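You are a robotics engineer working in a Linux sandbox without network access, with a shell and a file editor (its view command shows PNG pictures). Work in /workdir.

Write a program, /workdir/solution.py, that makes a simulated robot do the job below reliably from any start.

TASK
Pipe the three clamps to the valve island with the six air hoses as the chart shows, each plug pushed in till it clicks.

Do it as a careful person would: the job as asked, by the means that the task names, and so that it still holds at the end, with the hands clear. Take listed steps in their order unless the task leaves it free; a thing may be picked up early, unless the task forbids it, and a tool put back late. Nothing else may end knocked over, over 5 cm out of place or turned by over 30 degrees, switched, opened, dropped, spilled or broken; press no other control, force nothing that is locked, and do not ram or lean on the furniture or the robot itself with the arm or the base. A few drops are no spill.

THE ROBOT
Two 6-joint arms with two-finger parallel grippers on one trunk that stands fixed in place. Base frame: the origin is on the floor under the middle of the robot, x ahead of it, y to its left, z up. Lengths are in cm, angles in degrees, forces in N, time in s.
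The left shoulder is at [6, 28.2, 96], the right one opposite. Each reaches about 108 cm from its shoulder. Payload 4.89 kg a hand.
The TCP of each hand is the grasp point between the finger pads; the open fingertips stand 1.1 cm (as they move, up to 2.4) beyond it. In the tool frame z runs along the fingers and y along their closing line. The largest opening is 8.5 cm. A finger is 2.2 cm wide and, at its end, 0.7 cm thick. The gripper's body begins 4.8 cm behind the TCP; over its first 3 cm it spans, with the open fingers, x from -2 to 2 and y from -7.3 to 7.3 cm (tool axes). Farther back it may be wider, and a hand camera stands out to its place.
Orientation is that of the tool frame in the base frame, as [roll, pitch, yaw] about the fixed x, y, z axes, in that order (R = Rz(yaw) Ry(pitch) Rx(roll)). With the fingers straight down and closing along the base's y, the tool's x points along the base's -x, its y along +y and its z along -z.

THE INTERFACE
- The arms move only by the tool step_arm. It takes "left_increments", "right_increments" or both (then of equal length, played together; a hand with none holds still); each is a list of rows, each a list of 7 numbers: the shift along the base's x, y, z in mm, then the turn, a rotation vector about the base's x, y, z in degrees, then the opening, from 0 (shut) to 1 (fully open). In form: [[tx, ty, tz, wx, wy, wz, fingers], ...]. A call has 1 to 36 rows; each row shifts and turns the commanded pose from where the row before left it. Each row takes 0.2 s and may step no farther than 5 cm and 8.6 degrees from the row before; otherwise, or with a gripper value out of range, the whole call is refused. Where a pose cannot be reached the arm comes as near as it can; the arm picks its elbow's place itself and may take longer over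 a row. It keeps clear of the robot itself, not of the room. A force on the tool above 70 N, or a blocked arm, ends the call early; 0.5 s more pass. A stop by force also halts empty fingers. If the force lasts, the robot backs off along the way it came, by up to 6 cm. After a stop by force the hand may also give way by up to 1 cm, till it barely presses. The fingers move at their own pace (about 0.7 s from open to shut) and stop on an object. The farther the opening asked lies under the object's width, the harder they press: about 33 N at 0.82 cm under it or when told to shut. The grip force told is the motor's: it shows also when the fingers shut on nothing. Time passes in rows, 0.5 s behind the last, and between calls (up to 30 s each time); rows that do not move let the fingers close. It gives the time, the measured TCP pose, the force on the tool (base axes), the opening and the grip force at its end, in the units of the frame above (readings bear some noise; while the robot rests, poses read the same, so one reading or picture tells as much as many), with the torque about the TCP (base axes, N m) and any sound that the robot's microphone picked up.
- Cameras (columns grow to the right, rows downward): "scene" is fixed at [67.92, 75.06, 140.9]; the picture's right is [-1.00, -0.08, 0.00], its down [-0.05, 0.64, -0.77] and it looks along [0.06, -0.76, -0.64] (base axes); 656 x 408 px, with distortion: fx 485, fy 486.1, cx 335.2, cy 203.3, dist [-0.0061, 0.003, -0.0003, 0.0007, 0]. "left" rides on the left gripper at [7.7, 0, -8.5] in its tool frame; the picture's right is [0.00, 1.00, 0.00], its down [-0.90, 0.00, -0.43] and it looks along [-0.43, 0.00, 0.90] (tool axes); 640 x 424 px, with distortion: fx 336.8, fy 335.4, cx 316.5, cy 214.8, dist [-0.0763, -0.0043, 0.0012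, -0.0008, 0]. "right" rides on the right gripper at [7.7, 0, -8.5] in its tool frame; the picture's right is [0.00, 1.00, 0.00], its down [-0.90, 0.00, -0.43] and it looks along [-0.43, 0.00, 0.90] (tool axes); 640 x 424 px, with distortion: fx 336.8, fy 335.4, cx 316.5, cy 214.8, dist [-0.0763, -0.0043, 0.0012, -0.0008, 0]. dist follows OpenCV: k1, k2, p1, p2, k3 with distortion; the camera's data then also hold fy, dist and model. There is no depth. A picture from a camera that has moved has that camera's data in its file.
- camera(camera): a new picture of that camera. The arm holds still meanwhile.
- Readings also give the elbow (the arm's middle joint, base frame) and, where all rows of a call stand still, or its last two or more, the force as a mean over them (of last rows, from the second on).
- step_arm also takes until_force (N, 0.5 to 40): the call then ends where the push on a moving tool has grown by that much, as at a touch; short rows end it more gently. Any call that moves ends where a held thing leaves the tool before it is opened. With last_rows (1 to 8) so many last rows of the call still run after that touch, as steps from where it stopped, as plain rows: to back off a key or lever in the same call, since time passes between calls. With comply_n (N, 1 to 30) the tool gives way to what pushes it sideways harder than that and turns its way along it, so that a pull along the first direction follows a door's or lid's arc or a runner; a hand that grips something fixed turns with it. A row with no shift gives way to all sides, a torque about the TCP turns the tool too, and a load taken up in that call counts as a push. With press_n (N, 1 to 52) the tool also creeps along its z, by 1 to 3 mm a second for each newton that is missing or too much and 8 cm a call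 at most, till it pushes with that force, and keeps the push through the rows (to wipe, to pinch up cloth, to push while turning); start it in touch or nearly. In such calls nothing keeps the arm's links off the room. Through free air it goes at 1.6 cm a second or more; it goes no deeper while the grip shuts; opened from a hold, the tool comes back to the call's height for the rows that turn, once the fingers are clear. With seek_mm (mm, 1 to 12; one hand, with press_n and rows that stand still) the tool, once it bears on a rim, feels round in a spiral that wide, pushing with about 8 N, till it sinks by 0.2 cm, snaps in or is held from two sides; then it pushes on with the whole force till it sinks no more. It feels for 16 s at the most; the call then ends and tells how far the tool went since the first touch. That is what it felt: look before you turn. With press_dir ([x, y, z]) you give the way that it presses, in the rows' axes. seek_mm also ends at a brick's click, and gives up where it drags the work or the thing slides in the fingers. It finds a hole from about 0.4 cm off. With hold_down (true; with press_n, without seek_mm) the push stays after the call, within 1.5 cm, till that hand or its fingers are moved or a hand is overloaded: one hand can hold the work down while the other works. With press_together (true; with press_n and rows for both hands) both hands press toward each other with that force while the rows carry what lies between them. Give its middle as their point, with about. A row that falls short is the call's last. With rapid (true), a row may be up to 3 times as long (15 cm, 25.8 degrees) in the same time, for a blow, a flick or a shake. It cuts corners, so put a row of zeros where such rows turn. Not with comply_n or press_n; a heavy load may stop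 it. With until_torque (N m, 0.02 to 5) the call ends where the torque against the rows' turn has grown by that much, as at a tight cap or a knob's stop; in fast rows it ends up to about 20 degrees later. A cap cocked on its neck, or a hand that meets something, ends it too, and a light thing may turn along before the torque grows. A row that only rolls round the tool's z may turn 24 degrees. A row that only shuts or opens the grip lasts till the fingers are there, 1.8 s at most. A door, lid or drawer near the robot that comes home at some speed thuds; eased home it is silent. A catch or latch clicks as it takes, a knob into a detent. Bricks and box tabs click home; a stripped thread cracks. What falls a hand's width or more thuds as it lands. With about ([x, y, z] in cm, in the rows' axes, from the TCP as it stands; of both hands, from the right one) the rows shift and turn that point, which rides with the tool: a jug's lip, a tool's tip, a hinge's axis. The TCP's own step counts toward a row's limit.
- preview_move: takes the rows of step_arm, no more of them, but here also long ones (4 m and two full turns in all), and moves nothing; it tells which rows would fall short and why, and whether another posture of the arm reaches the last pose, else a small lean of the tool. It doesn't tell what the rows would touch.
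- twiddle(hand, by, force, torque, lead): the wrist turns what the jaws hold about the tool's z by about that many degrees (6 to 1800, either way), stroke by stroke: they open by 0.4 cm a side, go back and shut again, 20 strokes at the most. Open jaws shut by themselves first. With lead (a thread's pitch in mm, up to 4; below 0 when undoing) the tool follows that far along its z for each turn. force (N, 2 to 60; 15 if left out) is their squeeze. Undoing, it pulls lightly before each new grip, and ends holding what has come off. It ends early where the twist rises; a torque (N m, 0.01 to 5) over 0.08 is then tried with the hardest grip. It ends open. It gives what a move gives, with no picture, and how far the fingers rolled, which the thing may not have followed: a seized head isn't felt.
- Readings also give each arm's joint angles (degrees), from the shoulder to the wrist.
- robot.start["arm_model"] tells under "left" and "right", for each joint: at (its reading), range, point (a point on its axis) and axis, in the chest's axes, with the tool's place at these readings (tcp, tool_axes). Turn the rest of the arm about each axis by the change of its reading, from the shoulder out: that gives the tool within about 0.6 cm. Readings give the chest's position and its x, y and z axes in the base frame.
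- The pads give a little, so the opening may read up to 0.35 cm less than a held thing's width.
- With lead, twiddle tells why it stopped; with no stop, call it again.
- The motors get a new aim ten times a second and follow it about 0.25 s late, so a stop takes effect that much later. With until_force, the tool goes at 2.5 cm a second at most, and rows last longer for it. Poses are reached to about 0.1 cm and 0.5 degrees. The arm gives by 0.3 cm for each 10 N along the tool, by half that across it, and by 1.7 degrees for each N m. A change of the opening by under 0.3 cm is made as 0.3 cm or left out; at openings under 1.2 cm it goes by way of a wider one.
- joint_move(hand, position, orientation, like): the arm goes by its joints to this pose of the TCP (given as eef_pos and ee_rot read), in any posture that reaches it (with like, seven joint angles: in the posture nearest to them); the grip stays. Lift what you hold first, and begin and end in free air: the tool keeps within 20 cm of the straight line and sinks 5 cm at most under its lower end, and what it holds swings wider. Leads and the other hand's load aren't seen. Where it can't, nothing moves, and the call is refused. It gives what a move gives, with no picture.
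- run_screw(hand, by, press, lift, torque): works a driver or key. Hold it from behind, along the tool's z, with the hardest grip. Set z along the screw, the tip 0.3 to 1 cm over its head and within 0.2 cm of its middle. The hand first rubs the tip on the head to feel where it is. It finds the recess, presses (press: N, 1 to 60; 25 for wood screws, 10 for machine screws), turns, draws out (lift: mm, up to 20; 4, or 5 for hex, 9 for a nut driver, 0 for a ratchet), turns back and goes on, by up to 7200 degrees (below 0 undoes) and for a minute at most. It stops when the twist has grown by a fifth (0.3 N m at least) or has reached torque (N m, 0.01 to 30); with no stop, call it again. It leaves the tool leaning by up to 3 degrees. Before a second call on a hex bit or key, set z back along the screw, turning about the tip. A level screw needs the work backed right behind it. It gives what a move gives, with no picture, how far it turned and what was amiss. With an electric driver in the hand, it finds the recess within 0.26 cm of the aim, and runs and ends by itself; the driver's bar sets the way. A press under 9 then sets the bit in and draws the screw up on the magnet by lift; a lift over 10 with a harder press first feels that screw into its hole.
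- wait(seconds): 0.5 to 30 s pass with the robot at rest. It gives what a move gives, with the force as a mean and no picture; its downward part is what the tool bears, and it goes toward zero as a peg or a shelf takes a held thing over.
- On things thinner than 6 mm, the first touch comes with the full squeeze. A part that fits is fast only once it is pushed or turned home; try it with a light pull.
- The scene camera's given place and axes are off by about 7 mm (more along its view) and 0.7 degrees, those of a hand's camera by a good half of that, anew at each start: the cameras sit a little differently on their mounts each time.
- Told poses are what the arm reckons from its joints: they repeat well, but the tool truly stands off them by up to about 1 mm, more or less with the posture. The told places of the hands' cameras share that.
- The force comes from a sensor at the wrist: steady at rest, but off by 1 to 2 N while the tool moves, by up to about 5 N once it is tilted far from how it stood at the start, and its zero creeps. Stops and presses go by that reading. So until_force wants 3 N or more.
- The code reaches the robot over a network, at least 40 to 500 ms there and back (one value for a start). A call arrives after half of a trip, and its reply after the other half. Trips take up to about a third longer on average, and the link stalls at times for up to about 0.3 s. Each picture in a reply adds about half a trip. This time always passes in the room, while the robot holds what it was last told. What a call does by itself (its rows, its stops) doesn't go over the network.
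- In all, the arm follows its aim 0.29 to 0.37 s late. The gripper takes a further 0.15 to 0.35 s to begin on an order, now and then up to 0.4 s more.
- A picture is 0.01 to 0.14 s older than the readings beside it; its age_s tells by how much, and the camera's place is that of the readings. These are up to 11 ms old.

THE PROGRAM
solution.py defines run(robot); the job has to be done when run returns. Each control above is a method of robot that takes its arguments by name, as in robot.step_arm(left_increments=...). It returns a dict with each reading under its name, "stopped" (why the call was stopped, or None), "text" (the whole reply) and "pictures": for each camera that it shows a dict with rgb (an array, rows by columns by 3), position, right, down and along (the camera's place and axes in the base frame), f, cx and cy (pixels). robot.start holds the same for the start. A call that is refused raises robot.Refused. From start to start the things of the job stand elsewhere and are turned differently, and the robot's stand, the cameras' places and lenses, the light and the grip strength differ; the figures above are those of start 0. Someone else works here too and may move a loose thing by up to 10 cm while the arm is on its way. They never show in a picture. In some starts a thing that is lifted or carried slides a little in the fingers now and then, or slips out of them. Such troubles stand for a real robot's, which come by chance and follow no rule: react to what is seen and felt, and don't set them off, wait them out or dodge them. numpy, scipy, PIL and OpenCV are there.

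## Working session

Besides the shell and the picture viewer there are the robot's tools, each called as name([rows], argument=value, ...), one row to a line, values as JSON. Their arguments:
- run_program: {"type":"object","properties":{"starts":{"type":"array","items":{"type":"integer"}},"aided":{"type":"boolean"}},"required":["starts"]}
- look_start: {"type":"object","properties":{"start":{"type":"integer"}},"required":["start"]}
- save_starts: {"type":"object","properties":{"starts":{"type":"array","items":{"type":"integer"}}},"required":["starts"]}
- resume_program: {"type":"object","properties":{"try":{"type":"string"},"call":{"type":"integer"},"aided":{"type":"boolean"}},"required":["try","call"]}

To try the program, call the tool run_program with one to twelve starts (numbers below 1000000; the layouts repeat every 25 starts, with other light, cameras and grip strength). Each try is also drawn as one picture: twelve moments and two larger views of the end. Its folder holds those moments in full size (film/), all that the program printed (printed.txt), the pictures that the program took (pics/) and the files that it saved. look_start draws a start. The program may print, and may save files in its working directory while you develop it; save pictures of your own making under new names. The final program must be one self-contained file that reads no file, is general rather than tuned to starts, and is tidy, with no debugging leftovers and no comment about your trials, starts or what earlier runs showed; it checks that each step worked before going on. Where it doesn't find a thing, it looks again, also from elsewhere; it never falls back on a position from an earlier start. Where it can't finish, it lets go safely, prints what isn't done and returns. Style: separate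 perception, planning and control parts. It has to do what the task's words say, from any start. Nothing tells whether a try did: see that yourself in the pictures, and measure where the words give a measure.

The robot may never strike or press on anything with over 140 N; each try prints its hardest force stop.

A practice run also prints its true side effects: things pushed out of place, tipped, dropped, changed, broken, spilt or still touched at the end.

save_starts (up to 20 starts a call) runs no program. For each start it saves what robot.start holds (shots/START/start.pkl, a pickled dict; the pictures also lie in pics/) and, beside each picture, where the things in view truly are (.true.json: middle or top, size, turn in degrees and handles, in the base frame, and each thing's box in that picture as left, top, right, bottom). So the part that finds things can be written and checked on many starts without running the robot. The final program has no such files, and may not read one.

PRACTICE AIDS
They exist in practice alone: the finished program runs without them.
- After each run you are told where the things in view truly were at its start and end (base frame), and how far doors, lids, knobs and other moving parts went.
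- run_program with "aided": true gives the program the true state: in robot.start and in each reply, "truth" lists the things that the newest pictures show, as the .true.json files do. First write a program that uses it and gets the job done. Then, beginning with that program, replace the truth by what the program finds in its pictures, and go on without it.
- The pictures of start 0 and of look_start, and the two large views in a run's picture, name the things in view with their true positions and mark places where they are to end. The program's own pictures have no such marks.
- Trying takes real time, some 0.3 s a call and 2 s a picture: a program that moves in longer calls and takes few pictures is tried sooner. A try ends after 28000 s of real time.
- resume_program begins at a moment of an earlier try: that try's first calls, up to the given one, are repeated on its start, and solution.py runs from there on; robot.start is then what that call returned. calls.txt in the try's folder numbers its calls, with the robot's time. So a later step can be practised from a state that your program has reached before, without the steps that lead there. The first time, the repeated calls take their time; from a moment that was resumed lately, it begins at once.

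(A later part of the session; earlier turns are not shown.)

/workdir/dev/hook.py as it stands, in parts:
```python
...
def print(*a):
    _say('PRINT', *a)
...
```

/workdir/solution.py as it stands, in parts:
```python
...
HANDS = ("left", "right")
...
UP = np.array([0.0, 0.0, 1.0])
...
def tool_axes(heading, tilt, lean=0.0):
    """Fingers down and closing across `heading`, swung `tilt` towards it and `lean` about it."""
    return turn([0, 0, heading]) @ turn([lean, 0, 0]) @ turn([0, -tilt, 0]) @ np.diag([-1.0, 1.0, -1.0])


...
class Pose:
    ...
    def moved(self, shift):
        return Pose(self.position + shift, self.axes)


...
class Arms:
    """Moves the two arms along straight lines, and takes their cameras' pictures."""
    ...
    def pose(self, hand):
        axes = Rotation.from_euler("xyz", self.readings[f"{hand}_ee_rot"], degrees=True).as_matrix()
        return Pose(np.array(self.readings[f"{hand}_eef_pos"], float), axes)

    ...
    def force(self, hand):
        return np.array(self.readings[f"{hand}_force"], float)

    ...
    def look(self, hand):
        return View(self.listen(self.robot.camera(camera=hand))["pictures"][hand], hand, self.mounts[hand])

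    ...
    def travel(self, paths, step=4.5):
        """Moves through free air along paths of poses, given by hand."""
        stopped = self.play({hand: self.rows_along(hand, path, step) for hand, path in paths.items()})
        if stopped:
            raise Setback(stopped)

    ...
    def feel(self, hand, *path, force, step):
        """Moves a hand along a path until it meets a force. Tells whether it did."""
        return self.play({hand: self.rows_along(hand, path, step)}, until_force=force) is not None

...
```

run_program(starts=[1,4,10,14,15,21,22,23,24])

```text
start 1: the program ran to its end; ended at 629 s after 264 calls; force stops 0; side effects: none; picture: runs/016_start1/film.png
truly, at the start (base frame, cm): blue air hose middle [69.6, 39.0, 74.3]; blue hose plug middle [81.3, 34.7, 74.7], turned -121.0 degrees; blue hose plug middle [78.8, 30.6, 74.7], turned -121.0 degrees; red air hose middle [58.3, 12.6, 74.3]; red hose plug middle [69.7, 18.0, 74.7], turned -75.0 degrees; red hose plug middle [70.9, 13.4, 74.7], turned -75.0 degrees; red air hose middle [66.9, 8.7, 74.3]; red hose plug middle [78.5, 14.4, 74.7], turned -84.0 degrees; red hose plug middle [79.0, 9.6, 74.7], turned -84.0 degrees; blue air hose middle [58.4, -1.8, 74.5]; blue hose plug middle [70.0, -0.2, 74.9], turned 104.0 degrees; blue hose plug middle [70.3, -5.5, 74.7], turned 69.0 degrees; red air hose middle [66.4, -12.2, 74.3]; red hose plug middle [78.9, -13.0, 74.7], turned -106.0 degrees; red hose plug middle [77.8, -17.7, 74.7], turned -105.0 degrees; blue air hose middle [61.3, -25.0, 74.3]
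truly, at the end (base frame, cm): blue air hose middle [71.2, 17.1, 76.7]; blue hose plug middle [82.6, 27.6, 78.0], turned -90.0 degrees; blue hose plug middle [82.6, 8.0, 78.0], turned -90.0 degrees; red air hose middle [71.2, 13.8, 75.9]; red hose plug middle [82.6, 23.4, 78.0], turned -90.0 degrees; red hose plug middle [82.5, 4.0, 78.0], turned -91.0 degrees; red air hose middle [72.5, -1.7, 76.0]; red hose plug middle [82.5, 11.9, 78.0], turned -89.0 degrees; red hose plug middle [82.5, -15.6, 78.0], turned -92.0 degrees; blue air hose middle [73.4, 2.2, 77.3]; blue hose plug middle [82.5, 15.9, 78.0], turned 91.0 degrees; blue hose plug middle [82.5, -11.4, 78.0], turned 89.0 degrees; red air hose middle [71.6, -15.3, 76.0]; red hose plug middle [82.5, -4.0, 78.0], turned -90.0 degrees; red hose plug middle [82.5, -26.6, 78.0], turned -90.0 degrees; blue air hose middle [71.5, -11.3, 76.7]
PRINT Looking again: something lies under the fingers | PRINT Looking again: the fingers missed a blue plug and closed to 0.56 | PRINT Looking again: the fingers missed a blue plug and closed to 0.00 | PRINT All six hoses are fitted as the chart shows. | real 1125 cpu 33 calls 264

start 4: the program ran to its end; ended at 505 s after 216 calls; force stops 0; side effects: none; picture: runs/016_start4/film.png
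truly, at the start (base frame, cm): blue air hose middle [67.8, 35.2, 74.3]; blue hose plug middle [80.3, 36.7, 74.7], turned -94.0 degrees; blue hose plug middle [79.9, 31.9, 74.7], turned -94.0 degrees; red air hose middle [67.9, 20.8, 74.5]; red hose plug middle [80.1, 24.2, 74.7], turned -84.0 degrees; red hose plug middle [80.4, 19.0, 74.8], turned -90.0 degrees; red air hose middle [72.8, 18.1, 74.4]; red hose plug middle [84.3, 13.2, 74.7], turned -125.0 degrees; red hose plug middle [81.8, 9.1, 74.7], turned -122.0 degrees; blue air hose middle [62.4, -0.8, 74.5]; blue hose plug middle [73.3, 5.0, 74.7], turned -73.0 degrees; blue hose plug middle [74.9, 0.9, 74.8], turned -74.0 degrees; red air hose middle [65.9, -5.5, 74.4]; red hose plug middle [77.7, -10.7, 74.7], turned -121.0 degrees; red hose plug middle [74.0, -14.8, 74.8], turned -127.0 degrees; blue air hose middle [72.4, -13.7, 74.3]
truly, at the end (base frame, cm): blue air hose middle [76.2, 21.7, 76.3]; blue hose plug middle [87.6, 32.6, 78.0], turned -90.0 degrees; blue hose plug middle [87.5, 13.0, 78.0], turned -90.0 degrees; red air hose middle [76.3, 19.6, 76.2]; red hose plug middle [87.6, 28.4, 78.0], turned -90.0 degrees; red hose plug middle [87.6, 9.0, 78.0], turned -90.0 degrees; red air hose middle [77.5, 3.4, 76.4]; red hose plug middle [87.5, 16.9, 78.0], turned -88.0 degrees; red hose plug middle [87.5, -10.6, 78.0], turned -91.0 degrees; blue air hose middle [79.6, 7.2, 78.0]; blue hose plug middle [87.6, 21.0, 78.0], turned 90.0 degrees; blue hose plug middle [87.5, -6.4, 78.0], turned 90.0 degrees; red air hose middle [76.6, -9.6, 76.3]; red hose plug middle [87.5, 1.0, 78.0], turned -90.0 degrees; red hose plug middle [87.5, -21.6, 78.0], turned -90.0 degrees; blue air hose middle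 [76.8, -6.9, 76.1]
PRINT All six hoses are fitted as the chart shows. | real 1043 cpu 28 calls 216

start 10: the program ran to its end; ended at 1318 s after 798 calls; force stops 0; side effects: none; picture: runs/016_start10/film.png
truly, at the start (base frame, cm): blue air hose middle [54.4, 31.1, 74.3]; blue hose plug middle [65.4, 37.2, 74.7], turned -72.0 degrees; blue hose plug middle [66.9, 32.6, 74.7], turned -72.0 degrees; red air hose middle [54.3, 23.8, 74.6]; red hose plug middle [66.6, 25.3, 74.7], turned -91.0 degrees; red hose plug middle [66.5, 23.6, 74.7], turned -83.0 degrees; red air hose middle [53.1, 17.6, 74.5]; red hose plug middle [65.2, 18.0, 74.7], turned -101.0 degrees; red hose plug middle [65.4, 13.5, 74.7], turned -97.0 degrees; blue air hose middle [60.1, 12.2, 74.4]; blue hose plug middle [71.8, 14.5, 74.7], turned -93.0 degrees; blue hose plug middle [72.9, 9.0, 74.7], turned -95.0 degrees; red air hose middle [58.7, 0.5, 74.3]; red hose plug middle [71.1, 2.9, 74.7], turned -90.0 degrees; red hose plug middle [71.1, -1.9, 74.7], turned -90.0 degrees; blue air hose middle [51.0, -13.2, 74.3]
truly, at the end (base frame, cm): blue air hose middle [66.1, 27.7, 76.3]; blue hose plug middle [77.6, 37.6, 78.0], turned -90.0 degrees; blue hose plug middle [77.6, 18.0, 78.0], turned -90.0 degrees; red air hose middle [54.3, 23.8, 74.5]; red hose plug middle [66.6, 25.3, 74.8], turned -91.0 degrees; red hose plug middle [66.4, 23.7, 74.8], turned -83.0 degrees; red air hose middle [53.1, 17.3, 74.4]; red hose plug middle [65.2, 18.1, 74.8], turned -102.0 degrees; red hose plug middle [65.0, 11.4, 74.8], turned -106.0 degrees; blue air hose middle [67.5, 12.3, 76.4]; blue hose plug middle [77.6, 26.0, 78.0], turned -90.0 degrees; blue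 hose plug middle [77.5, -1.4, 78.0], turned -90.0 degrees; red air hose middle [66.6, -5.2, 76.0]; red hose plug middle [77.5, 6.0, 78.0], turned -90.0 degrees; red hose plug middle [77.5, -16.6, 78.0], turned -90.0 degrees; blue air hose middle [66.5, -1.0, 76.4]
ose was not found | PRINT Looking again: a plug or its hose was not found | PRINT Looking again: a plug or its hose was not found | PRINT Looking again: a plug or its hose was not found | PRINT Looking again: a plug or its hose was not found | PRINT Looking again: a plug or its hose was not found | PRINT Not finished (too many attempts): counted from the left, these p | real 2532 cpu 543 calls 798

start 14: the program ran to its end; ended at 646 s after 230 calls; force stops 0; side effects: none; picture: runs/016_start14/film.png
truly, at the start (base frame, cm): blue air hose middle [67.5, 33.0, 74.3]; blue hose plug middle [79.3, 37.5, 74.7], turned -80.0 degrees; blue hose plug middle [80.1, 32.7, 74.7], turned -80.0 degrees; red air hose middle [64.4, 24.3, 74.5]; red hose plug middle [76.8, 26.1, 74.7], turned -91.0 degrees; red hose plug middle [76.6, 22.9, 74.7], turned -88.0 degrees; red air hose middle [66.7, 19.5, 74.6]; red hose plug middle [76.2, 12.7, 74.9], turned 65.0 degrees; red hose plug middle [75.1, 10.5, 74.7], turned 36.0 degrees; blue air hose middle [58.9, -1.2, 74.3]; blue hose plug middle [69.8, 4.6, 74.7], turned -78.0 degrees; blue hose plug middle [71.7, 0.0, 74.7], turned -74.0 degrees; red air hose middle [56.7, -5.4, 74.5]; red hose plug middle [68.9, -8.3, 74.7], turned -110.0 degrees; red hose plug middle [67.4, -11.5, 74.7], turned -110.0 degrees; blue air hose middle [63.8, -14.6, 74.3]
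truly, at the end (base frame, cm): blue air hose middle [71.5, 21.1, 76.2]; blue hose plug middle [82.6, 32.6, 78.0], turned -90.0 degrees; blue hose plug middle [82.6, 13.0, 78.0], turned -90.0 degrees; red air hose middle [72.7, 16.3, 76.3]; red hose plug middle [82.6, 28.4, 78.0], turned -89.0 degrees; red hose plug middle [82.6, 9.0, 78.0], turned -91.0 degrees; red air hose middle [72.8, 3.7, 76.2]; red hose plug middle [82.5, -10.6, 78.0], turned 89.0 degrees; red hose plug middle [82.5, 17.0, 78.0], turned 91.0 degrees; blue air hose middle [72.5, 7.3, 76.6]; blue hose plug middle [82.6, 21.0, 78.0], turned -90.0 degrees; blue hose plug middle [82.5, -6.4, 78.0], turned -90.0 degrees; red air hose middle [71.6, -10.1, 76.1]; red hose plug middle [82.6, 1.0, 78.0], turned -90.0 degrees; red hose plug middle [82.5, -21.6, 78.0], turned -90.0 degrees; blue air hose middle [71.6, -6.6, 76.3]
PRINT Looking again: something lies under the fingers | PRINT All six hoses are fitted as the chart shows. | real 1196 cpu 53 calls 230

start 15: the program ran to its end; ended at 600 s after 253 calls; force stops 0; side effects: none; picture: runs/016_start15/film.png
truly, at the start (base frame, cm): blue air hose middle [50.4, 10.5, 74.3]; blue hose plug middle [63.0, 11.5, 74.7], turned -96.0 degrees; blue hose plug middle [62.4, 6.8, 74.7], turned -96.0 degrees; red air hose middle [57.8, 8.3, 74.6]; red hose plug middle [69.5, 12.1, 74.7], turned -86.0 degrees; red hose plug middle [69.9, 7.3, 74.7], turned -86.0 degrees; red air hose middle [56.3, -1.7, 74.3]; red hose plug middle [68.7, 0.3, 74.7], turned -92.0 degrees; red hose plug middle [68.6, -4.5, 74.7], turned -92.0 degrees; blue air hose middle [62.7, -13.3, 74.3]; blue hose plug middle [74.7, -9.6, 74.7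], turned -84.0 degrees; blue hose plug middle [75.2, -14.4, 74.7], turned -84.0 degrees; red air hose middle [58.1, -23.7, 74.5]; red hose plug middle [68.7, -16.7, 74.7], turned -66.0 degrees; red hose plug middle [70.6, -21.8, 74.8], turned -72.0 degrees; blue air hose middle [65.8, -29.6, 74.3]
truly, at the end (base frame, cm): blue air hose middle [66.2, 12.8, 76.0]; blue hose plug middle [77.6, 22.6, 78.0], turned -90.0 degrees; blue hose plug middle [77.5, 3.0, 78.0], turned -90.0 degrees; red air hose middle [66.5, 8.4, 75.9]; red hose plug middle [77.6, 18.4, 78.0], turned -90.0 degrees; red hose plug middle [77.5, -1.0, 78.0], turned -90.0 degrees; red air hose middle [67.7, -5.9, 76.6]; red hose plug middle [77.5, 7.0, 78.0], turned -90.0 degrees; red hose plug middle [77.5, -20.6, 78.0], turned -91.0 degrees; blue air hose middle [67.6, -3.5, 76.3]; blue hose plug middle [77.5, 11.0, 78.0], turned -89.0 degrees; blue hose plug middle [77.5, -16.4, 78.0], turned -90.0 degrees; red air hose middle [66.7, -20.4, 76.0]; red hose plug middle [77.5, -9.0, 78.0], turned -90.0 degrees; red hose plug middle [77.5, -31.6, 78.0], turned -90.0 degrees; blue air hose middle [66.5, -16.1, 76.3]
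PRINT Looking again: something lies under the fingers | PRINT All six hoses are fitted as the chart shows. | real 1041 cpu 34 calls 253

start 21: the program ran to its end; ended at 590 s after 232 calls; force stops 0; side effects: none; picture: runs/016_start21/film.png
truly, at the start (base frame, cm): blue air hose middle [71.3, 19.9, 74.3]; blue hose plug middle [82.2, 26.2, 74.7], turned -71.0 degrees; blue hose plug middle [83.7, 21.6, 74.7], turned -71.0 degrees; red air hose middle [65.5, -2.2, 74.6]; red hose plug middle [74.3, 7.0, 74.7], turned -54.0 degrees; red hose plug middle [76.8, 3.0, 74.7], turned -55.0 degrees; red air hose middle [72.6, 4.0, 74.9]; red hose plug middle [83.8, -0.9, 74.7], turned -121.0 degrees; red hose plug middle [81.3, -5.0, 74.7], turned -121.0 degrees; blue air hose middle [66.4, -5.2, 74.6]; blue hose plug middle [78.0, -10.7, 74.8], turned -126.0 degrees; blue hose plug middle [74.5, -14.5, 74.7], turned -128.0 degrees; red air hose middle [67.2, -28.8, 74.3]; red hose plug middle [79.0, -24.3, 74.7], turned -80.0 degrees; red hose plug middle [79.8, -29.1, 74.7], turned -80.0 degrees; blue air hose middle [60.1, -40.2, 74.3]
truly, at the end (base frame, cm): blue air hose middle [76.2, 7.6, 76.3]; blue hose plug middle [87.6, 17.6, 78.0], turned -90.0 degrees; blue hose plug middle [87.5, -2.0, 78.0], turned -90.0 degrees; red air hose middle [79.8, 4.0, 76.5]; red hose plug middle [87.5, 13.4, 78.0], turned -90.0 degrees; red hose plug middle [87.5, -6.0, 77.9], turned -90.0 degrees; red air hose middle [84.2, -7.4, 77.9]; red hose plug middle [87.5, 2.0, 77.9], turned -91.0 degrees; red hose plug middle [87.5, -25.5, 78.0], turned -92.0 degrees; blue air hose middle [77.6, -7.0, 76.3]; blue hose plug middle [87.5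, 5.9, 78.0], turned -88.0 degrees; blue hose plug middle [87.5, -21.4, 78.0], turned -91.0 degrees; red air hose middle [76.6, -24.8, 75.9]; red hose plug middle [87.5, -14.1, 77.9], turned -89.0 degrees; red hose plug middle [87.5, -36.6, 78.0], turned -91.0 degrees; blue air hose middle [76.5, -21.2, 76.3]
PRINT Looking again: something lies under the fingers | PRINT Looking again: the fingers missed a blue plug and closed to 0.00 | PRINT All six hoses are fitted as the chart shows. | real 1126 cpu 32 calls 232

start 22: the program ran to its end; ended at 1055 s after 531 calls; force stops 2, the hardest at 88 N; side effects: none; picture: runs/016_start22/film.png
truly, at the start (base frame, cm): blue air hose middle [66.4, 37.0, 74.3]; blue hose plug middle [78.6, 33.9, 74.7], turned -115.0 degrees; blue hose plug middle [76.5, 29.5, 74.7], turned -115.0 degrees; red air hose middle [66.1, 18.4, 74.3]; red hose plug middle [78.7, 17.5, 74.7], turned -105.0 degrees; red hose plug middle [77.4, 12.9, 74.7], turned -105.0 degrees; red air hose middle [65.4, -0.9, 74.9]; red hose plug middle [75.3, 6.7, 74.7], turned -63.0 degrees; red hose plug middle [77.4, 2.4, 74.7], turned -63.0 degrees; blue air hose middle [58.3, -0.2, 74.3]; blue hose plug middle [70.6, -2.6, 74.7], turned -112.0 degrees; blue hose plug middle [68.8, -7.1, 74.7], turned -112.0 degrees; red air hose middle [65.6, -14.8, 74.3]; red hose plug middle [78.2, -15.3, 74.7], turned -104.0 degrees; red hose plug middle [77.1, -20.0, 74.7], turned -104.0 degrees; blue air hose middle [54.9, -27.0, 74.3]
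truly, at the end (base frame, cm): blue air hose middle [71.2, 17.7, 76.3]; blue hose plug middle [82.5, 27.6, 78.0], turned -90.0 degrees; blue hose plug middle [82.5, 8.0, 78.0], turned -90.0 degrees; red air hose middle [74.2, 8.8, 76.1]; red hose plug middle [82.5, 23.3, 78.0], turned -89.0 degrees; red hose plug middle [82.4, 4.0, 78.0], turned -90.0 degrees; red air hose middle [74.7, -3.1, 76.9]; red hose plug middle [84.7, -8.1, 75.6], turned 78.0 degrees; red hose plug middle [76.6, -9.5, 75.0], turned -66.0 degrees; blue air hose middle [74.0, 0.1, 77.5]; blue hose plug middle [82.4, 15.9, 78.0], turned -89.0 degrees; blue hose plug middle [82.5, -11.4, 78.0], turned -87.0 degrees; red air hose middle [71.7, -14.6, 76.3]; red hose plug middle [82.5, -4.0, 78.0], turned -90.0 degrees; red hose plug middle [82.5, -26.6, 78.0], turned -90.0 degrees; blue air hose middle [71.6, -11.4, 76.8]
 PRINT Looking again: the fingers cannot get at a red plug | PRINT Looking again: the fingers cannot get at a red plug | PRINT Looking again: the fingers cannot get at a red plug | PRINT Looking again: the fingers cannot get at a red plug | PRINT Looking again: the fingers cannot get at a red plug | PRINT Not finished (too many attempts): counted from the left, these p | real 1825 cpu 70 calls 531

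start 23: the program ran to its end; ended at 624 s after 237 calls; force stops 0; side effects: none; picture: runs/016_start23/film.png
truly, at the start (base frame, cm): blue air hose middle [65.0, 37.3, 74.3]; blue hose plug middle [77.2, 40.4, 74.7], turned -86.0 degrees; blue hose plug middle [77.5, 35.6, 74.7], turned -87.0 degrees; red air hose middle [63.6, 19.3, 74.3]; red hose plug middle [71.5, 27.9, 74.7], turned -57.0 degrees; red hose plug middle [73.7, 27.4, 74.7], turned -43.0 degrees; red air hose middle [66.0, 15.7, 74.6]; red hose plug middle [78.5, 14.5, 74.7], turned -101.0 degrees; red hose plug middle [77.8, 12.6, 74.7], turned -96.0 degrees; blue air hose middle [65.0, -2.0, 74.3]; blue hose plug middle [74.9, 5.7, 74.7], turned -63.0 degrees; blue hose plug middle [77.2, 1.5, 74.7], turned -64.0 degrees; red air hose middle [66.6, -15.3, 74.3]; red hose plug middle [74.7, -5.9, 74.7], turned -54.0 degrees; red hose plug middle [78.3, -10.2, 74.7], turned -59.0 degrees; blue air hose middle [60.3, -17.6, 74.7]
truly, at the end (base frame, cm): blue air hose middle [71.4, 26.3, 76.4]; blue hose plug middle [82.6, 37.6, 78.0], turned -90.0 degrees; blue hose plug middle [82.5, 18.0, 78.0], turned -90.0 degrees; red air hose middle [71.2, 24.2, 76.1]; red hose plug middle [82.6, 33.4, 78.0], turned -90.0 degrees; red hose plug middle [82.6, 14.0, 78.0], turned -90.0 degrees; red air hose middle [72.8, 8.7, 76.2]; red hose plug middle [82.6, 22.0, 78.0], turned -90.0 degrees; red hose plug middle [82.5, -5.6, 78.0], turned -91.0 degrees; blue air hose middle [72.6, 11.4, 76.2]; blue hose plug middle [82.5, 26.0, 78.0], turned -89.0 degrees; blue hose plug middle [82.5, -1.4, 78.0], turned -90.0 degrees; red air hose middle [71.7, -5.8, 76.1];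 red hose plug middle [82.6, 6.0, 78.0], turned -90.0 degrees; red hose plug middle [82.5, -16.6, 78.0], turned -90.0 degrees; blue air hose middle [75.8, -1.2, 77.8]
PRINT Looking again: a red plug did not go in | PRINT All six hoses are fitted as the chart shows. | real 1139 cpu 27 calls 237

start 24: the program ran to its end; ended at 511 s after 237 calls; force stops 0; side effects: none; picture: runs/016_start24/film.png
truly, at the start (base frame, cm): blue air hose middle [59.0, 30.3, 74.3]; blue hose plug middle [69.5, 37.3, 74.7], turned -70.0 degrees; blue hose plug middle [71.3, 32.8, 74.8], turned -67.0 degrees; red air hose middle [67.5, 28.8, 74.4]; red hose plug middle [79.6, 25.2, 74.7], turned -117.0 degrees; red hose plug middle [77.4, 21.2, 74.7], turned -118.0 degrees; red air hose middle [65.2, 15.6, 74.3]; red hose plug middle [77.8, 16.8, 74.7], turned -96.0 degrees; red hose plug middle [77.3, 12.0, 74.7], turned -96.0 degrees; blue air hose middle [59.9, -0.9, 74.4]; blue hose plug middle [72.4, 0.1, 74.7], turned -95.0 degrees; blue hose plug middle [72.0, -3.8, 74.7], turned -95.0 degrees; red air hose middle [50.1, -3.6, 74.1]; red hose plug middle [62.5, -1.6, 74.7], turned -91.0 degrees; red hose plug middle [62.3, -6.3, 74.7], turned -92.0 degrees; blue air hose middle [65.2, -23.4, 74.3]
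truly, at the end (base frame, cm): blue air hose middle [71.2, 22.9, 76.0]; blue hose plug middle [82.6, 32.6, 78.0], turned -90.0 degrees; blue hose plug middle [82.5, 13.0, 78.0], turned -90.0 degrees; red air hose middle [71.4, 19.5, 76.2]; red hose plug middle [82.6, 28.4, 78.0], turned -90.0 degrees; red hose plug middle [82.6, 9.0, 78.0], turned -90.0 degrees; red air hose middle [72.9, 4.5, 76.2]; red hose plug middle [82.6, 17.0, 78.0], turned -90.0 degrees; red hose plug middle [82.5, -10.6, 78.0], turned -91.0 degrees; blue air hose middle [72.6, 6.9, 76.3]; blue hose plug middle [82.5, 20.9, 78.0], turned -89.0 degrees; blue hose plug middle [82.5, -6.4, 78.0], turned -90.0 degrees; red air hose middle [71.7, -9.2, 76.5]; red hose plug middle [82.6, 1.0, 78.0], turned -90.0 degrees; blue air hose middle [71.7, -6.7, 76.2]; blue hose plug middle [82.5, 5.0, 78.0], turned -90.0 degrees
PRINT Looking again: a blue plug did not go in | PRINT All six hoses are fitted as the chart shows. | real 1068 cpu 29 calls 237
```

```bash
cd /workdir && cat > /tmp/dedupe.py <<'E'
import sys,re
prev=None;c=0
for l in sys.stdin:
    k=re.sub(r'[-\d.]+','',l)
    if k==prev and '!!' in l: c+=1; continue
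    if c: print('   (+%d alike)'%c)
    c=0; prev=k; print(l.rstrip())
if c: print('   (+%d alike)'%c)
E
cp /tmp/dedupe.py dev/dedupe.py; python3 dev/brief.py '016_*' | python3 dev/dedupe.py
```

```text
===== 016_start1  chart ok bench 73.98 real 1125 cpu 33 calls 264
.11.7.9.3.5.1
#116 1 b(-13.7,-5.8,h-21) 2 c0.52 l0 o2.7 z2.55 !! something lies under the fingers
#124 1 b(-13.6,-5.7,h-21) 2 c2.19 haul0.46 HAUL@(-24,-1)by(-3,12) r0 o1.3 z2.45
#136 2 b(-16.0,4.0,h-15) 2 c1.96 haul2.87 l0 o2.5 z2.50 SLIDE6.8/0.0 GUARD !! the fingers missed a blue plug and closed to 0.56 cm SNAG
   (+1 alike)
#164 2 b(-19.3,5.6,h-1) 2 c0.40 l0 o2.5 z2.50 SLIDE3.1/1.0 held p1 s1.00 0.02,-0.05,0.03 seek[0.97,-0.02,-0.13] SNAP
#182 1 b(-16.8,2.5,h-88) 8 c0.37 r0 o2.5 z2.50 SLIDE-2.4/1.6 BACK3.0 held p0 s0.96 0.01,0.04,-0.02 SNAP
#200 0 b(-10.3,-23.2,h-3) 6 c0.46 r0 o2.5 z2.50 SLIDE3.1/1.0 held p0 s0.96 -0.06,0.04,-0.01 SNAP
#217 3 b(-4.5,-26.1,h-51) 10 c0.69 r25 o2.7 z2.79 BACK2.8 held p-0 s0.79 -0.12,0.02,-0.02 SNAP .4.0
#263 seats !! DONE n12 -0.14..-0.06
===== 016_start10  chart ok bench 74.02 real 2532 cpu 543 calls 798
.11.7.8.2
#104 3 b(-15.6,-21.5,h-1) 6 c0.47 l0 o2.5 z2.50 SLIDE-3.2/1.0 BACK3.6 held p0 s0.92 -0.06,0.09,-0.02 SNAP .10.4
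#161 1 b(-12.8,26.5,h59) 0 c0.00 l15 o2.7 z2.75 held p0 s0.83 -0.12,0.12,-0.02 SNAP !! a plug or its hose was not found !! a plug or its hose was not found !! a plug or its hose was not found !! a plug or its hose was not found !! a plug or its hose was not found !! a plug or its hose was not found
===== 016_start14  chart ok bench 73.92 real 1196 cpu 53 calls 230
#32 9 r(-7.7,7.5,h-25) 9 c0.39 r0 o2.5 z2.50 SLIDE3.1/1.0 held p7 s0.88 0.10,0.01,-0.03 SNAP
#49 10 r(-11.7,-19.9,h-102) 3 raised 0.4 c0.00 l15 o2.7 z3.12 BACK1.3 held p0 s0.92 0.01,0.04,-0.00 SNAP .4.0.5.1
#125 3 b(-12.3,-5.5,h-2) 2 c0.40 l0 o2.5 z2.50 SLIDE3.1/1.0 held p0 s0.96 -0.02,-0.03,-0.01 SNAP .8.6.10
#187 7 r(-15.0,-13.3,h-29) 7 c0.23 l15 o2.7 z2.75 !! something lies under the fingers
#195 7 r(-15.0,-13.3,h-29) 7 c0.39 l0 o2.5 z2.50 SLIDE3.1/1.0 held p0 s0.92 -0.10,-0.05,-0.01 SNAP
#212 6 r(-14.8,-19.8,h-60) 11 c0.40 r0 o2.5 z2.50 SLIDE3.1/1.0 held p0 s0.83 -0.06,-0.05,-0.01 SNAP
#229 seats !! DONE n12 -0.11..-0.02
===== 016_start15  chart ok bench 74.02 real 1041 cpu 34 calls 253
#26 4 b(-15.9,16.0,h-8) 0 c1.69 haul0.45 HAUL@(-28,18)by(-3,12) l0 o1.3 z2.45 .5.1
#68 0 b(-21.3,14.4,h-32) 4 c0.13 r15 o2.7 z2.75 BACK0.7 held p-0 s0.96 0.04,0.13,-0.01 SNAP .0.8.2.7.11
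#159 6 r(-10.2,4.7,h-3) 3 c0.53 l0 o2.5 z2.50 SLIDE3.1/1.0 !! something lies under the fingers
#167 6 r(-9.9,5.0,h-1) 3 c2.08 haul0.37 HAUL@(-19,5)by(-12,0) r0 o1.3 z2.45
#179 6 r(-21.3,11.1,h39) 3 c0.00 l15 o2.7 z2.75 BACK0.9 held p-0 s0.96 -0.10,0.02,-0.02 SNAP
#195 7 r(-13.0,-1.6,h-57) 9 c0.67 r25 o2.7 z2.79 held p-0 s0.92 0.04,0.12,-0.00 SNAP
#210 5 b(-1.8,-30.3,h-37) 6 nogrip haul0.86 HAUL@(-19,-24)by(-12,0) r0 o1.3 z2.45 .6.10
#252 seats !! DONE n12 -0.16..-0.07
===== 016_start21  chart ok bench 73.92 real 1126 cpu 32 calls 232
.7.11.3.9.5.1
#113 1 b(-13.4,-4.7,h-70) 8 c4.73 haul6.65 HAUL@(-15,-1)by(-9,8) r0 o1.3 z2.45 !! something lies under the fingers
#125 1 b(-13.2,-4.6,h-70) 8 c2.86 haul7.23 r0 o2.5 z2.50 SLIDE6.8/0.0 GUARD !! the fingers missed a blue plug and closed to 0.00 cm SNAG
#139 1 b(-14.3,-1.3,h-88) 2 c1.36 l0 o2.5 z2.50 SLIDE4.6/0.0 held p-1 s1.00 0.17,0.04,-0.02 SNAP .8.4.0.6.10
#231 seats !! DONE n12 -0.14..-0.05
===== 016_start22  chart ok bench 73.99 real 1825 cpu 70 calls 531
.5.1.8
#71 4 b(-8.4,-2.8,h18) 2 c0.37 l0 o2.5 z2.50 SLIDE3.1/1.0 held p-0 s0.88 0.43,-0.08,0.01 SNAP .7.11
#118 9 r(-10.7,7.6,h51) 9 c0.42 r0 o2.5 z2.50 SLIDE3.1/1.0 !! stopped in row 16 (right hand): the force on the tool passed its limit at 88 N (the readin
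#132 9 r(-6.4,-10.5,h-67) 9 c8.02 nohaul r0 o2.7 z2.85 BACK3.0 !! the right hand fell short of its aim
#145 9 r(-6.9,-13.7,h-22) 9 nogrip nohaul !! the fingers cannot get at a red plug
   (+1 alike)
#172 3 b(-7.0,27.4,h47) 0 c0.00 l15 o2.7 z2.75 !! stopped in row 6 (left hand): the held thing left the tool; the commanded pose is now the  .0.6.10
#228 7 r(0.0,-9.6,h29) 9 raised 0.4 nogrip nohaul !! the fingers cannot get at a red plug
#234 7 r(-10.3,-0.7,h110) 3 c2.23 nohaul l0 o2.5 z2.50 SLIDE4.6/0.0 !! the fingers missed a red plug and closed to 0.00 cm
#246 7 r(-9.6,-2.5,h-77) 3 !! a red plug has moved
#252 7 r(-9.8,-0.4,h103) 3 nogrip nohaul !! the fingers cannot get at a red plug
#258 9 r(-6.3,-14.1,h-16) 9 c1.20 r0 o2.5 z2.50 SLIDE-4.7/1.0 BACK6.0 !! the fingers missed a red plug and closed to 0.00 cm
#271 9 r(-5.2,-14.3,h-19) 9 c6.12 nohaul r15 o2.2 z2.75 BACK3.6 held p27 s0.58 1.13,0.01,0.58 PUTDOWN(-19,-2) POP THUD !! stopped in row 13 (right hand): the held thing left the tool; the commanded pose is now th THUD
#286 seats g- n9 -0.14..-0.05
#289 1 b(-1.8,-10.5,h-23) 8 c0.28 r15 o2.7 z2.75 BACK0.6 held p-11 s0.96 0.11,-0.03,0.00 SNAP
#305 7 r(-11.0,-1.8,h138) 3 nogrip nohaul !! the fingers cannot get at a red plug
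   (+3 alike)
#329 9 r(-7.0,-10.0,h-157) 9 raised 0.3 nogrip nohaul !! the fingers cannot get at a red plug
   (+1 alike)
#341 7 r(-11.0,-1.7,h139) 3 nogrip nohaul !! the fingers cannot get at a red plug
   (+3 alike)
#365 9 r(-7.0,-10.1,h-157) 9 raised 0.3 nogrip nohaul !! the fingers cannot get at a red plug
   (+1 alike)
#377 9 r(-7.0,-10.0,h-157) 9 nogrip nohaul !! the fingers cannot get at a red plug
#383 9 r(-7.0,-10.1,h-157) 9 raised 0.3 nogrip nohaul !! the fingers cannot get at a red plug
#389 7 r(-11.0,-1.7,h138) 3 nogrip nohaul !! the fingers cannot get at a red plug
   (+3 alike)
#413 9 r(-7.0,-10.0,h-157) 9 raised 0.3 nogrip nohaul !! the fingers cannot get at a red plug
   (+3 alike)
#437 7 r(-11.0,-1.7,h138) 3 nogrip nohaul !! the fingers cannot get at a red plug
   (+3 alike)
#461 9 r(-7.0,-10.0,h-157) 9 raised 0.3 nogrip nohaul !! the fingers cannot get at a red plug
   (+3 alike)
#485 7 r(-11.0,-1.7,h139) 3 nogrip nohaul !! the fingers cannot get at a red plug
   (+3 alike)
#509 9 r(-7.0,-10.0,h-157) 9 raised 0.3 nogrip nohaul !! the fingers cannot get at a red plug
   (+2 alike)
#527 9 r(-7.0,-10.0,h-157) 9 nogrip nohaul !! the fingers cannot get at a red plug !! Not finished (too many attempts): counted from the left, these ports have no plug clicked
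===== 016_start23  chart ok bench 74.03 real 1139 cpu 27 calls 237
.8.2.7.11
#83 7 r(-6.1,2.2,h-7) 9 c0.49 l0 o2.5 z2.50 SLIDE-3.2/1.0 held p-0 s0.79 0.07,-0.04,-0.01 SNAP .3.4.0.6
#160 5 b(-13.6,-23.6,h-90) 10 c0.36 r0 o2.5 z2.50 SLIDE3.1/1.0 held p-2 s0.88 -0.41,-0.05,-0.07 NOSNAP NOSNAP NOCLICK
#178 seats n10 -0.13..0.10
#178 5 PRESS 10 r15 o2.6 z6.02 SNAP
#188 11 r(-10.3,16.6,h46) 5 c0.53 l0 o2.5 z2.50 SLIDE4.6/0.0 held p0 s0.96 -1.71,-0.01,-0.25 PUTDOWN(-8,3) !! a red plug did not go in
#204 11 r(-10.1,4.9,h-44) 5 raised 0.3 c0.36 l0 o2.5 z2.76 SLIDE3.0/1.0 held p1 s0.92 -0.25,-0.03,-0.02 SNAP .1
#236 seats !! DONE n12 -0.13..-0.04
===== 016_start24  chart ok bench 74.00 real 1068 cpu 29 calls 237
.9.3.5.1
#83 0 b(-11.3,22.4,h48) 4 c0.41 l0 o2.5 z2.50 SLIDE3.1/1.0 held p-1 s0.96 -0.64,0.06,-0.07 PUTDOWN(-8,15) !! a blue plug did not go in .4.0.2
#144 2 b(-9.7,-14.1,h-49) 8 c0.36 r0 o2.5 z2.50 SLIDE-2.4/1.6 held p-0 s0.96 0.08,0.11,-0.00 SNAP .11
#176 6 r(-15.2,-3.5,h70) 7 c0.39 l0 o2.5 z2.50 SLIDE-2.4/1.6 BACK3.6 held p-0 s0.92 -0.10,0.10,-0.01 SNAP .6
#209 5 b(-4.5,-27.3,h-50) 10 nogrip haul0.59 HAUL@(-8,-23)by(-2,7) r0 o1.3 z2.45 .10
#236 seats !! DONE n12 -0.12..-0.05
===== 016_start4  chart ok bench 73.93 real 1043 cpu 28 calls 216
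#23 7 r(-11.1,-16.0,h-29) 7 c0.49 l15 o2.5 z2.70 SLIDE-3.2/1.0 BACK3.9 held p0 s0.88 0.10,0.01,0.00 SNAP
#41 9 r(-14.9,-20.4,h-74) 11 c0.00 r15 o2.7 z2.75 BACK1.9 held p0 s0.88 -0.09,-0.04,-0.01 SNAP .6.10.3.9.4.0
#147 6 r(-8.3,17.1,h12) 5 c0.57 l0 o2.5 z2.50 SLIDE-3.2/1.0 BACK3.9 held p-0 s0.92 0.06,0.00,-0.00 SNAP .1
#180 2 b(-15.2,-1.8,h-12) 8 c0.36 r0 o2.5 z2.50 SLIDE3.1/1.0 held p0 s0.96 -0.04,-0.00,-0.01 SNAP
#197 4 b(-12.8,2.0,h72) 2 c0.42 l0 o2.5 z2.50 SLIDE-2.4/1.6 BACK3.0 held p-0 s0.83 -0.10,0.02,-0.01 SNAP
#215 seats !! DONE n12 -0.13..-0.06
```

```bash
cd /workdir && awk '/^  #118 /,/^  #146 /' runs/016_start22/log.txt | cut -c1-260; grep SURVEY runs/016_start10/log.txt | sed -n '8,12p' | cut -c1-250; cat dev/mp.py
```

```text
  #118 cam right
SURVEY 0b(-17,-32,h-9,0.94) 2b(-16,-27,h-9,0.92) 3b(-5,33,h-25,0.86) 5b(-7,29,h-26,0.78) 7r(-9,6,h19,0.87) 9r(-11,8,h51,0.89) || 0-2 v0 m17 3-5 v12 m17 7-9 v11 m99
JOB 9 r(-10.7,7.6,h51) 9 [ 83.61 -15.66  77.99]
  #119 t260(4) lr n9     
  #120 cam right
  inspect r(72.84 7.91 74.74 h51 p0.0 s0.90)
NOTE c0.42
  take [72.62  7.63 76.49]
NOTE r0 o2.5 z2.50 SLIDE3.1/1.0
  #121 t263(2) r n6  [74.57  9.99 78.9 ] [ 179.7   -0.2 -128.9] F[0.0, -0.1, 0.5] o1.00/0   
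  #122 t265(6) r n9 {'until_force': 4} [74.58 10.15 76.47] [-179.9    0.2 -128.9] F[-0.1, -0.3, 0.6] o1.00/0   
  #123 t268(5) r n1  [74.59 10.14 76.46] [-179.9    0.2 -129.4] F[0.2, -0.2, 0.4] o2.48/0   
  #124 t271(9) r n12 {'until_force': 6.0} [72.54  7.62 76.42] [-179.9    0.2 -128.9] F[0.8, 0.5, 0.4] o2.52/0   
  #125 t272(5) r n1  [72.54  7.62 76.44] [-179.9    0.2 -128.9] F[0.2, 0.4, 0.7] o1.48/44   
  #126 t276(14) r n20  [76.94 -7.58 84.09] [ 177.6    2.1 -168.8] F[-0.1, 3.0, 1.0] o1.48/43  stopped in row 16 (right hand): the force on the tool passed its limit at 88 N (the readings are from after th 
PRINT Looking again: stopped in row 16 (right hand): the force on the tool passed its limit at 88 N (the readings are from after the stop); the commanded pose is now the measured one
  #127 t280(16) r n15 {'until_force': 4} [77.03 -7.7  78.01] [ 177.     2.1 -168.7] F[-0.1, -0.2, 2.8] o1.48/44  stopped in row 15 (right hand): the force on the tool passed its limit at 70 N (the readings are from after th 
  #128 t281(4) r n1  [77.01 -7.7  78.02] [ 177.1    2.1 -168.7] F[-0.2, 0.7, 1.9] o2.60/0   
  #129 t286(9) r n24 {'until_force': 4.5} [76.99 -7.76 89.98] [ 177.     2.1 -168.7] F[-0.1, 0.0, -0.1] o2.60/0   
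  #130 t289(2) lr n7     
  #131 cam left
  #132 cam right
SURVEY 0b(-17,-32,h-9,0.95) 2b(-16,-27,h-9,0.92) 3b(-5,33,h-24,0.82) 5b(-7,29,h-26,0.79) 7r(-3,-9,h-8,0.79) 9r(-6,-10,h-67,0.67) || 0-2 v0 m17 3-5 v11 m17 7-9 v0 m99
JOB 9 r(-6.4,-10.5,h-67) 9 [ 83.61 -15.66  77.99]
  #133 t293(4) lr n9     
  #134 cam right
  inspect r(77.16 -10.24 74.74 h-40 p-0.0 s0.76)
NOTE c8.02
NOTE nohaul
  take [ 76.69 -10.24  76.84]
NOTE r0 o2.7 z2.85 BACK3.0
  #135 t296(3) r n9  [ 76.73 -10.23  79.17] [179.6   0.  140.5] F[0.1, 0.3, 0.3] o2.72/0   
  #136 t298(6) r n8 {'until_force': 4} [ 76.73 -10.23  76.92] [180.    0.2 140.6] F[-0.1, 0.0, 2.5] o2.72/0   
  #137 t300(4) r n1  [ 76.75 -10.23  76.89] [-179.8   -0.1  140.5] F[0.6, 0.1, 2.1] o1.48/44   
  #138 t302(9) r n7 {'until_force': 6.0} [74.49 -8.4  77.34] [-179.8   -0.1  140.5] F[1.2, -1.0, 0.4] o1.48/44   
  #139 t306(15) r n13  [ 78.24 -15.14  80.22] [179.2   0.1 179.6] F[0.0, 15.0, 1.6] o1.48/44   
PRINT Looking again: the right hand fell short of its aim
  #140 t307(8) r n7 {'until_force': 4} [ 78.33 -15.23  78.82] [179.3   0.1 180. ] F[-1.9, 3.0, 0.6] o1.48/43  stopped in row 6 (right hand): the force on the tool changed by as much as was asked; the commanded pose now l 
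  #141 t309(7) r n1  [ 78.28 -15.21  78.88] [ 179.2    0.1 -179.8] F[-2.4, -0.1, 0.3] o2.56/0   
  #142 t314(14) r n23 {'until_force': 4.5} [ 78.32 -15.28  89.67] [179.1   0.1 179.7] F[-0.2, 0.1, -0.3] o2.56/0   
  #143 t318(2) lr n7     
  #144 cam left
  #145 cam right
SURVEY 0b(-17,-32,h-9,0.94) 2b(-16,-27,h-9,0.93) 3b(-5,33,h-25,0.84) 5b(-7,29,h-26,0.78) 7r(-0,-10,h28,0.78) 9r(-7,-14,h-22,0.66) || 0-2 v0 m17 3-5 v11 m17 7-9 v0 m99
JOB 9 r(-6.9,-13.7,h-22) 9 [ 83.61 -15.66  77.99]
  #146 t322(3) lr n7     
SURVEY 1b(-13,27,h59,0.96) 6r(-14,8,h-10,0.78) 8r(-14,1,h-16,0.88) 10r(-12,13,h8,0.89) 11r(-12,15,h-1,0.81) || 0-1 v12 m99 6-8 v10 m2 10-11 v10 m2
SURVEY 6r(-14,8,h-12,0.87) 8r(-14,1,h-16,0.86) 10r(-12,13,h8,0.87) 11r(-12,15,h-2,0.82) || 6-8 v11 m1 10-11 v10 m1
SURVEY 6r(-14,8,h-12,0.87) 8r(-14,1,h-16,0.87) 10r(-12,13,h8,0.87) 11r(-12,15,h-1,0.80) || 6-8 v11 m0 10-11 v10 m0
SURVEY 6r(-14,8,h-12,0.89) 8r(-14,1,h-16,0.85) 10r(-12,13,h8,0.87) 11r(-12,15,h-2,0.84) || 6-8 v11 m1 10-11 v10 m1
SURVEY 6r(-14,8,h-13,0.85) 8r(-14,1,h-16,0.89) 10r(-12,13,h8,0.88) 11r(-12,15,h-1,0.81) || 6-8 v12 m2 10-11 v10 m2
# mp.py RUN:n[,n] ... [o|c]: pictures from several runs in one sheet
import sys,glob,cv2,numpy as np
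sys.path.insert(0,'/workdir/dev')
from pics import files
ims=[]
for a in sys.argv[1:]:
    run,ns=a.split(':'); d=glob.glob('/workdir/runs/'+run)[0]; F=files(d)
    for n in ns.split(','):
        n=min(c for c in F if c>=int(n)); im=cv2.imread(F[n])[::-1,::-1][90:,90:550].copy()
        cv2.putText(im,'%s #%d'%(run.split('start')[1],n),(5,im.shape[0]-8),0,0.6,(0,255,0),2); ims.append(im)
n=min(len(ims),4 if len(ims) not in (5,6,9) else 3)
while len(ims)%n: ims.append(ims[0]*0)
cv2.imwrite('/workdir/v/a.png',np.vstack([np.hstack(ims[i:i+n]) for i in range(0,len(ims),n)]))
```

```bash
cd /workdir && python3 dev/mp.py 016_start22:117,118,120,131,132,134,144,145
```

```text
(no output)
```

View /workdir/v/a.png

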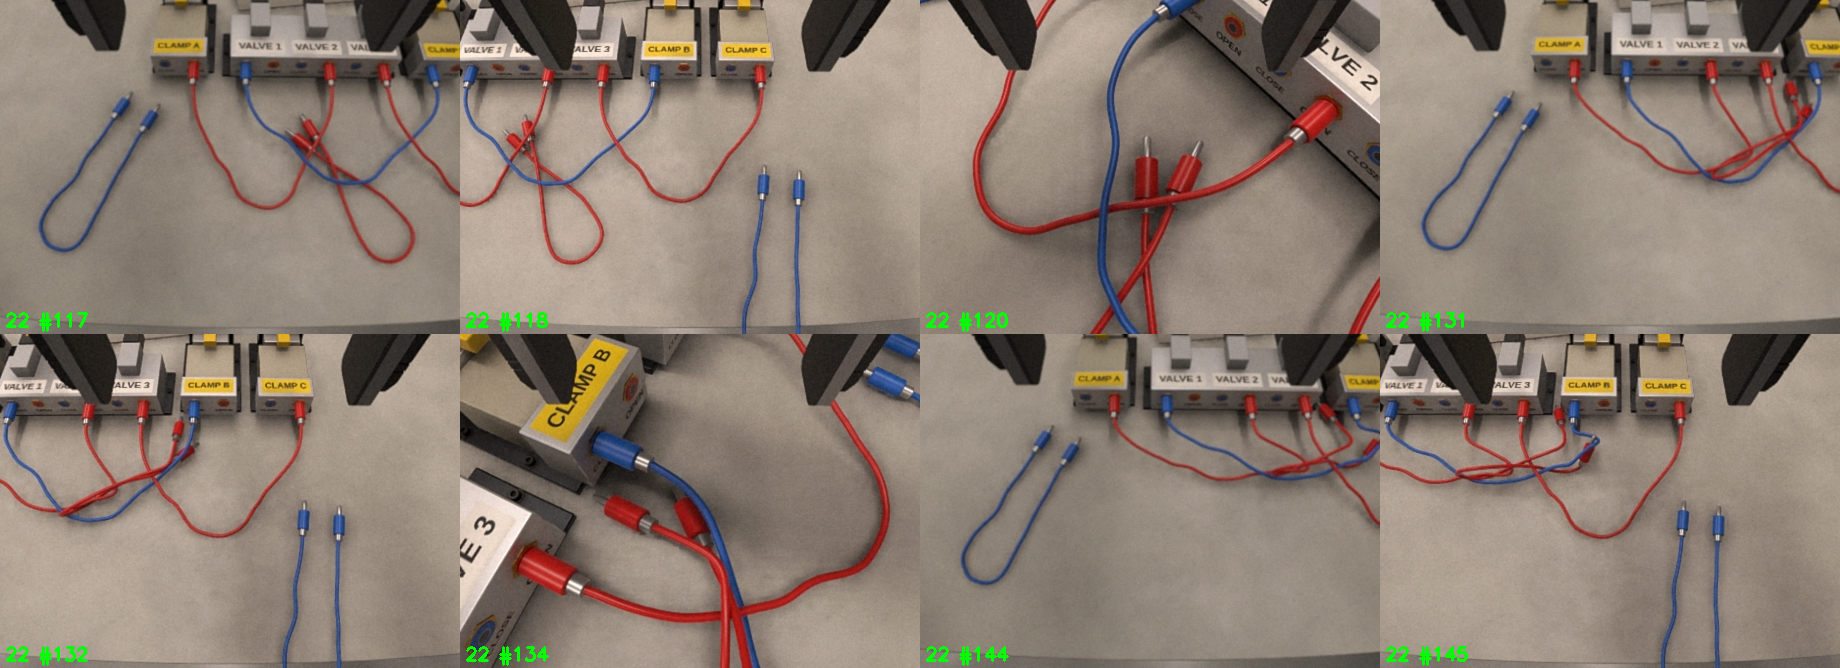

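```bash
cd /workdir && cat dev/pics.py | head -30; cp solution.py /tmp/sol016.py; cat src/*.py > solution.py; cat >> solution.py <<'E'

def run(robot):
    np.set_printoptions(suppress=True, precision=1)
    st = dict(robot.start); 
    arms = Arms.__new__(Arms); arms.robot, arms.readings = robot, robot.start
    arms.mounts = {h: np.zeros(6) for h in HANDS}; arms.openings = {"left": 8.5, "right": 0.0}; arms.sounds = []
    arms.travel({"left": [Pose(np.array([66., 22, 100]), tool_axes(-70, 45))]})
    arms.look("left"); arms.look("right")
    p0 = arms.pose("right"); l = p0.moved(7.7 * UP)
    arms.feel("right", p0.moved(3 * UP), force=10, step=0.5); arms.look("left"); print(arms.force("right"))
    arms.feel("right", l, force=10, step=0.5); arms.look("left"); arms.look("right"); print(arms.force("right"))
    end = np.array([78.3, -15.6, 84.2])
    for k in (0.3, 0.5, 0.67, 0.8, 1.0):
        s = arms.feel("right", Pose(l.position + k * (end - l.position), tool_axes(51 * (1 - k), 0)), force=10, step=0.5)
        print(k, s, arms.force("right")); arms.look("left")
        if s: break
    arms.look("right")
E
```

```text
# pics.py RUN n1,n2,... [crop] : pictures by call number (the first camera call at or after each)
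import sys,glob,pickle,os,cv2,numpy as np
def files(d):
    st,L=pickle.load(open(d+'/log.pkl','rb'))
    fs=[f for f in sorted(glob.glob(d+'/pics/*.png'),key=lambda f:int(os.path.basename(f).split('_')[0])) if not os.path.basename(f).startswith('000_')]
    calls=[i+1 for i,(n,k,r) in enumerate(L) if n=='camera']
    return dict(zip(calls[::-1],fs[::-1]))
if __name__=='__main__':
    d=glob.glob('/workdir/runs/%s'%sys.argv[1])[0]; F=files(d); ims=[]
    mode=sys.argv[3] if len(sys.argv)>3 else ''
    for n in map(int,sys.argv[2].split(',')):
        n=min(c for c in F if c>=n); im=cv2.imread(F[n])
        if 'scene' not in F[n]: im=im[::-1,::-1]
        im=cv2.resize(im,(640,424))
        if mode=='o': im=im[90:,60:580].copy()
        if mode=='h': im=cv2.resize(im[40:240,220:420],None,fx=2,fy=2,interpolation=cv2.INTER_CUBIC)
        cv2.putText(im,str(n),(5,im.shape[0]-8),0,0.6,(0,255,0),2); ims.append(im)
    n=min(len(ims),3 if len(ims)!=4 else 2) if mode!='h' else min(len(ims),4)
    while len(ims)%n: ims.append(ims[0]*0)
    cv2.imwrite('/workdir/v/a.png',np.vstack([np.hstack(ims[i:i+n]) for i in range(0,len(ims),n)]))
```

resume_program(try="016_start22", call=125)

```text
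start 22: the program ran to its end; ended at 291 s after 15 calls; force stops 0; side effects: red hose3 a is still touched; red hose1 is still touched; red hose3 is still touched; picture: runs/017_start22/film.png
truly, at the start (base frame, cm): blue air hose middle [66.4, 37.0, 74.3]; blue hose plug middle [78.6, 33.9, 74.7], turned -115.0 degrees; blue hose plug middle [76.5, 29.5, 74.7], turned -115.0 degrees; red air hose middle [66.1, 18.4, 74.3]; red hose plug middle [78.7, 17.5, 74.7], turned -105.0 degrees; red hose plug middle [77.4, 12.9, 74.7], turned -105.0 degrees; red air hose middle [65.4, -0.9, 74.9]; red hose plug middle [75.3, 6.7, 74.7], turned -63.0 degrees; red hose plug middle [77.4, 2.4, 74.7], turned -63.0 degrees; blue air hose middle [58.3, -0.2, 74.3]; blue hose plug middle [70.6, -2.6, 74.7], turned -112.0 degrees; blue hose plug middle [68.8, -7.1, 74.7], turned -112.0 degrees; red air hose middle [65.6, -14.8, 74.3]; red hose plug middle [78.2, -15.3, 74.7], turned -104.0 degrees; red hose plug middle [77.1, -20.0, 74.7], turned -104.0 degrees; blue air hose middle [54.9, -27.0, 74.3]
truly, at the end (base frame, cm): blue air hose middle [66.4, 37.0, 74.3]; blue hose plug middle [76.5, 29.5, 74.7], turned -115.0 degrees; red air hose middle [76.3, 6.6, 80.1]; red hose plug middle [82.5, 23.2, 78.0], turned -85.0 degrees; red hose plug middle [82.5, 3.8, 78.1], turned -82.0 degrees; red air hose middle [67.1, -2.4, 78.7]; red hose plug middle [76.9, -4.2, 82.4], turned 112.0 degrees; red hose plug middle [75.1, -9.3, 76.6], turned 5.0 degrees; blue air hose middle [73.9, 1.0, 80.0]; blue hose plug middle [82.6, 16.0, 78.0], turned -89.0 degrees; blue hose plug middle [82.5, -11.4, 78.0], turned -90.0 degrees; red air hose middle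 [71.5, -15.6, 77.6]; red hose plug middle [82.5, -4.0, 78.0], turned -90.0 degrees; red hose plug middle [82.5, -26.6, 78.0], turned -90.0 degrees; blue air hose middle [54.9, -27.0, 74.3]; blue hose plug middle [67.5, -26.5, 74.7], turned -99.0 degrees
[ 0.1  0.1 -0.8]
[ 0.6  0.2 -1.9]
0.3 False [ 2.5  3.8 -2.6]
0.5 False [ 5.6 11.2 -4.1]
0.67 True [ 5.2 12.2 -4.2]
```

```bash
cd /workdir && ls runs/017_start22/pics | grep png | tail -12; python3 - <<'E'
import glob,cv2,numpy as np,os
fs=sorted(glob.glob('runs/017_start22/pics/*.png'),key=lambda f:int(os.path.basename(f).split('_')[0]))[-9:]
ims=[cv2.imread(f)[::-1,::-1].copy() for f in fs]
for f,im in zip(fs,ims): cv2.putText(im,os.path.basename(f),(5,415),0,0.6,(0,255,0),2)
cv2.imwrite('v/a.png',np.vstack([np.hstack(ims[i:i+3]) for i in (0,3,6)]))
E
```

```text
158_left.png
159_right.png
161_left.png
163_left.png
164_right.png
166_left.png
168_left.png
171_left.png
172_right.png
```

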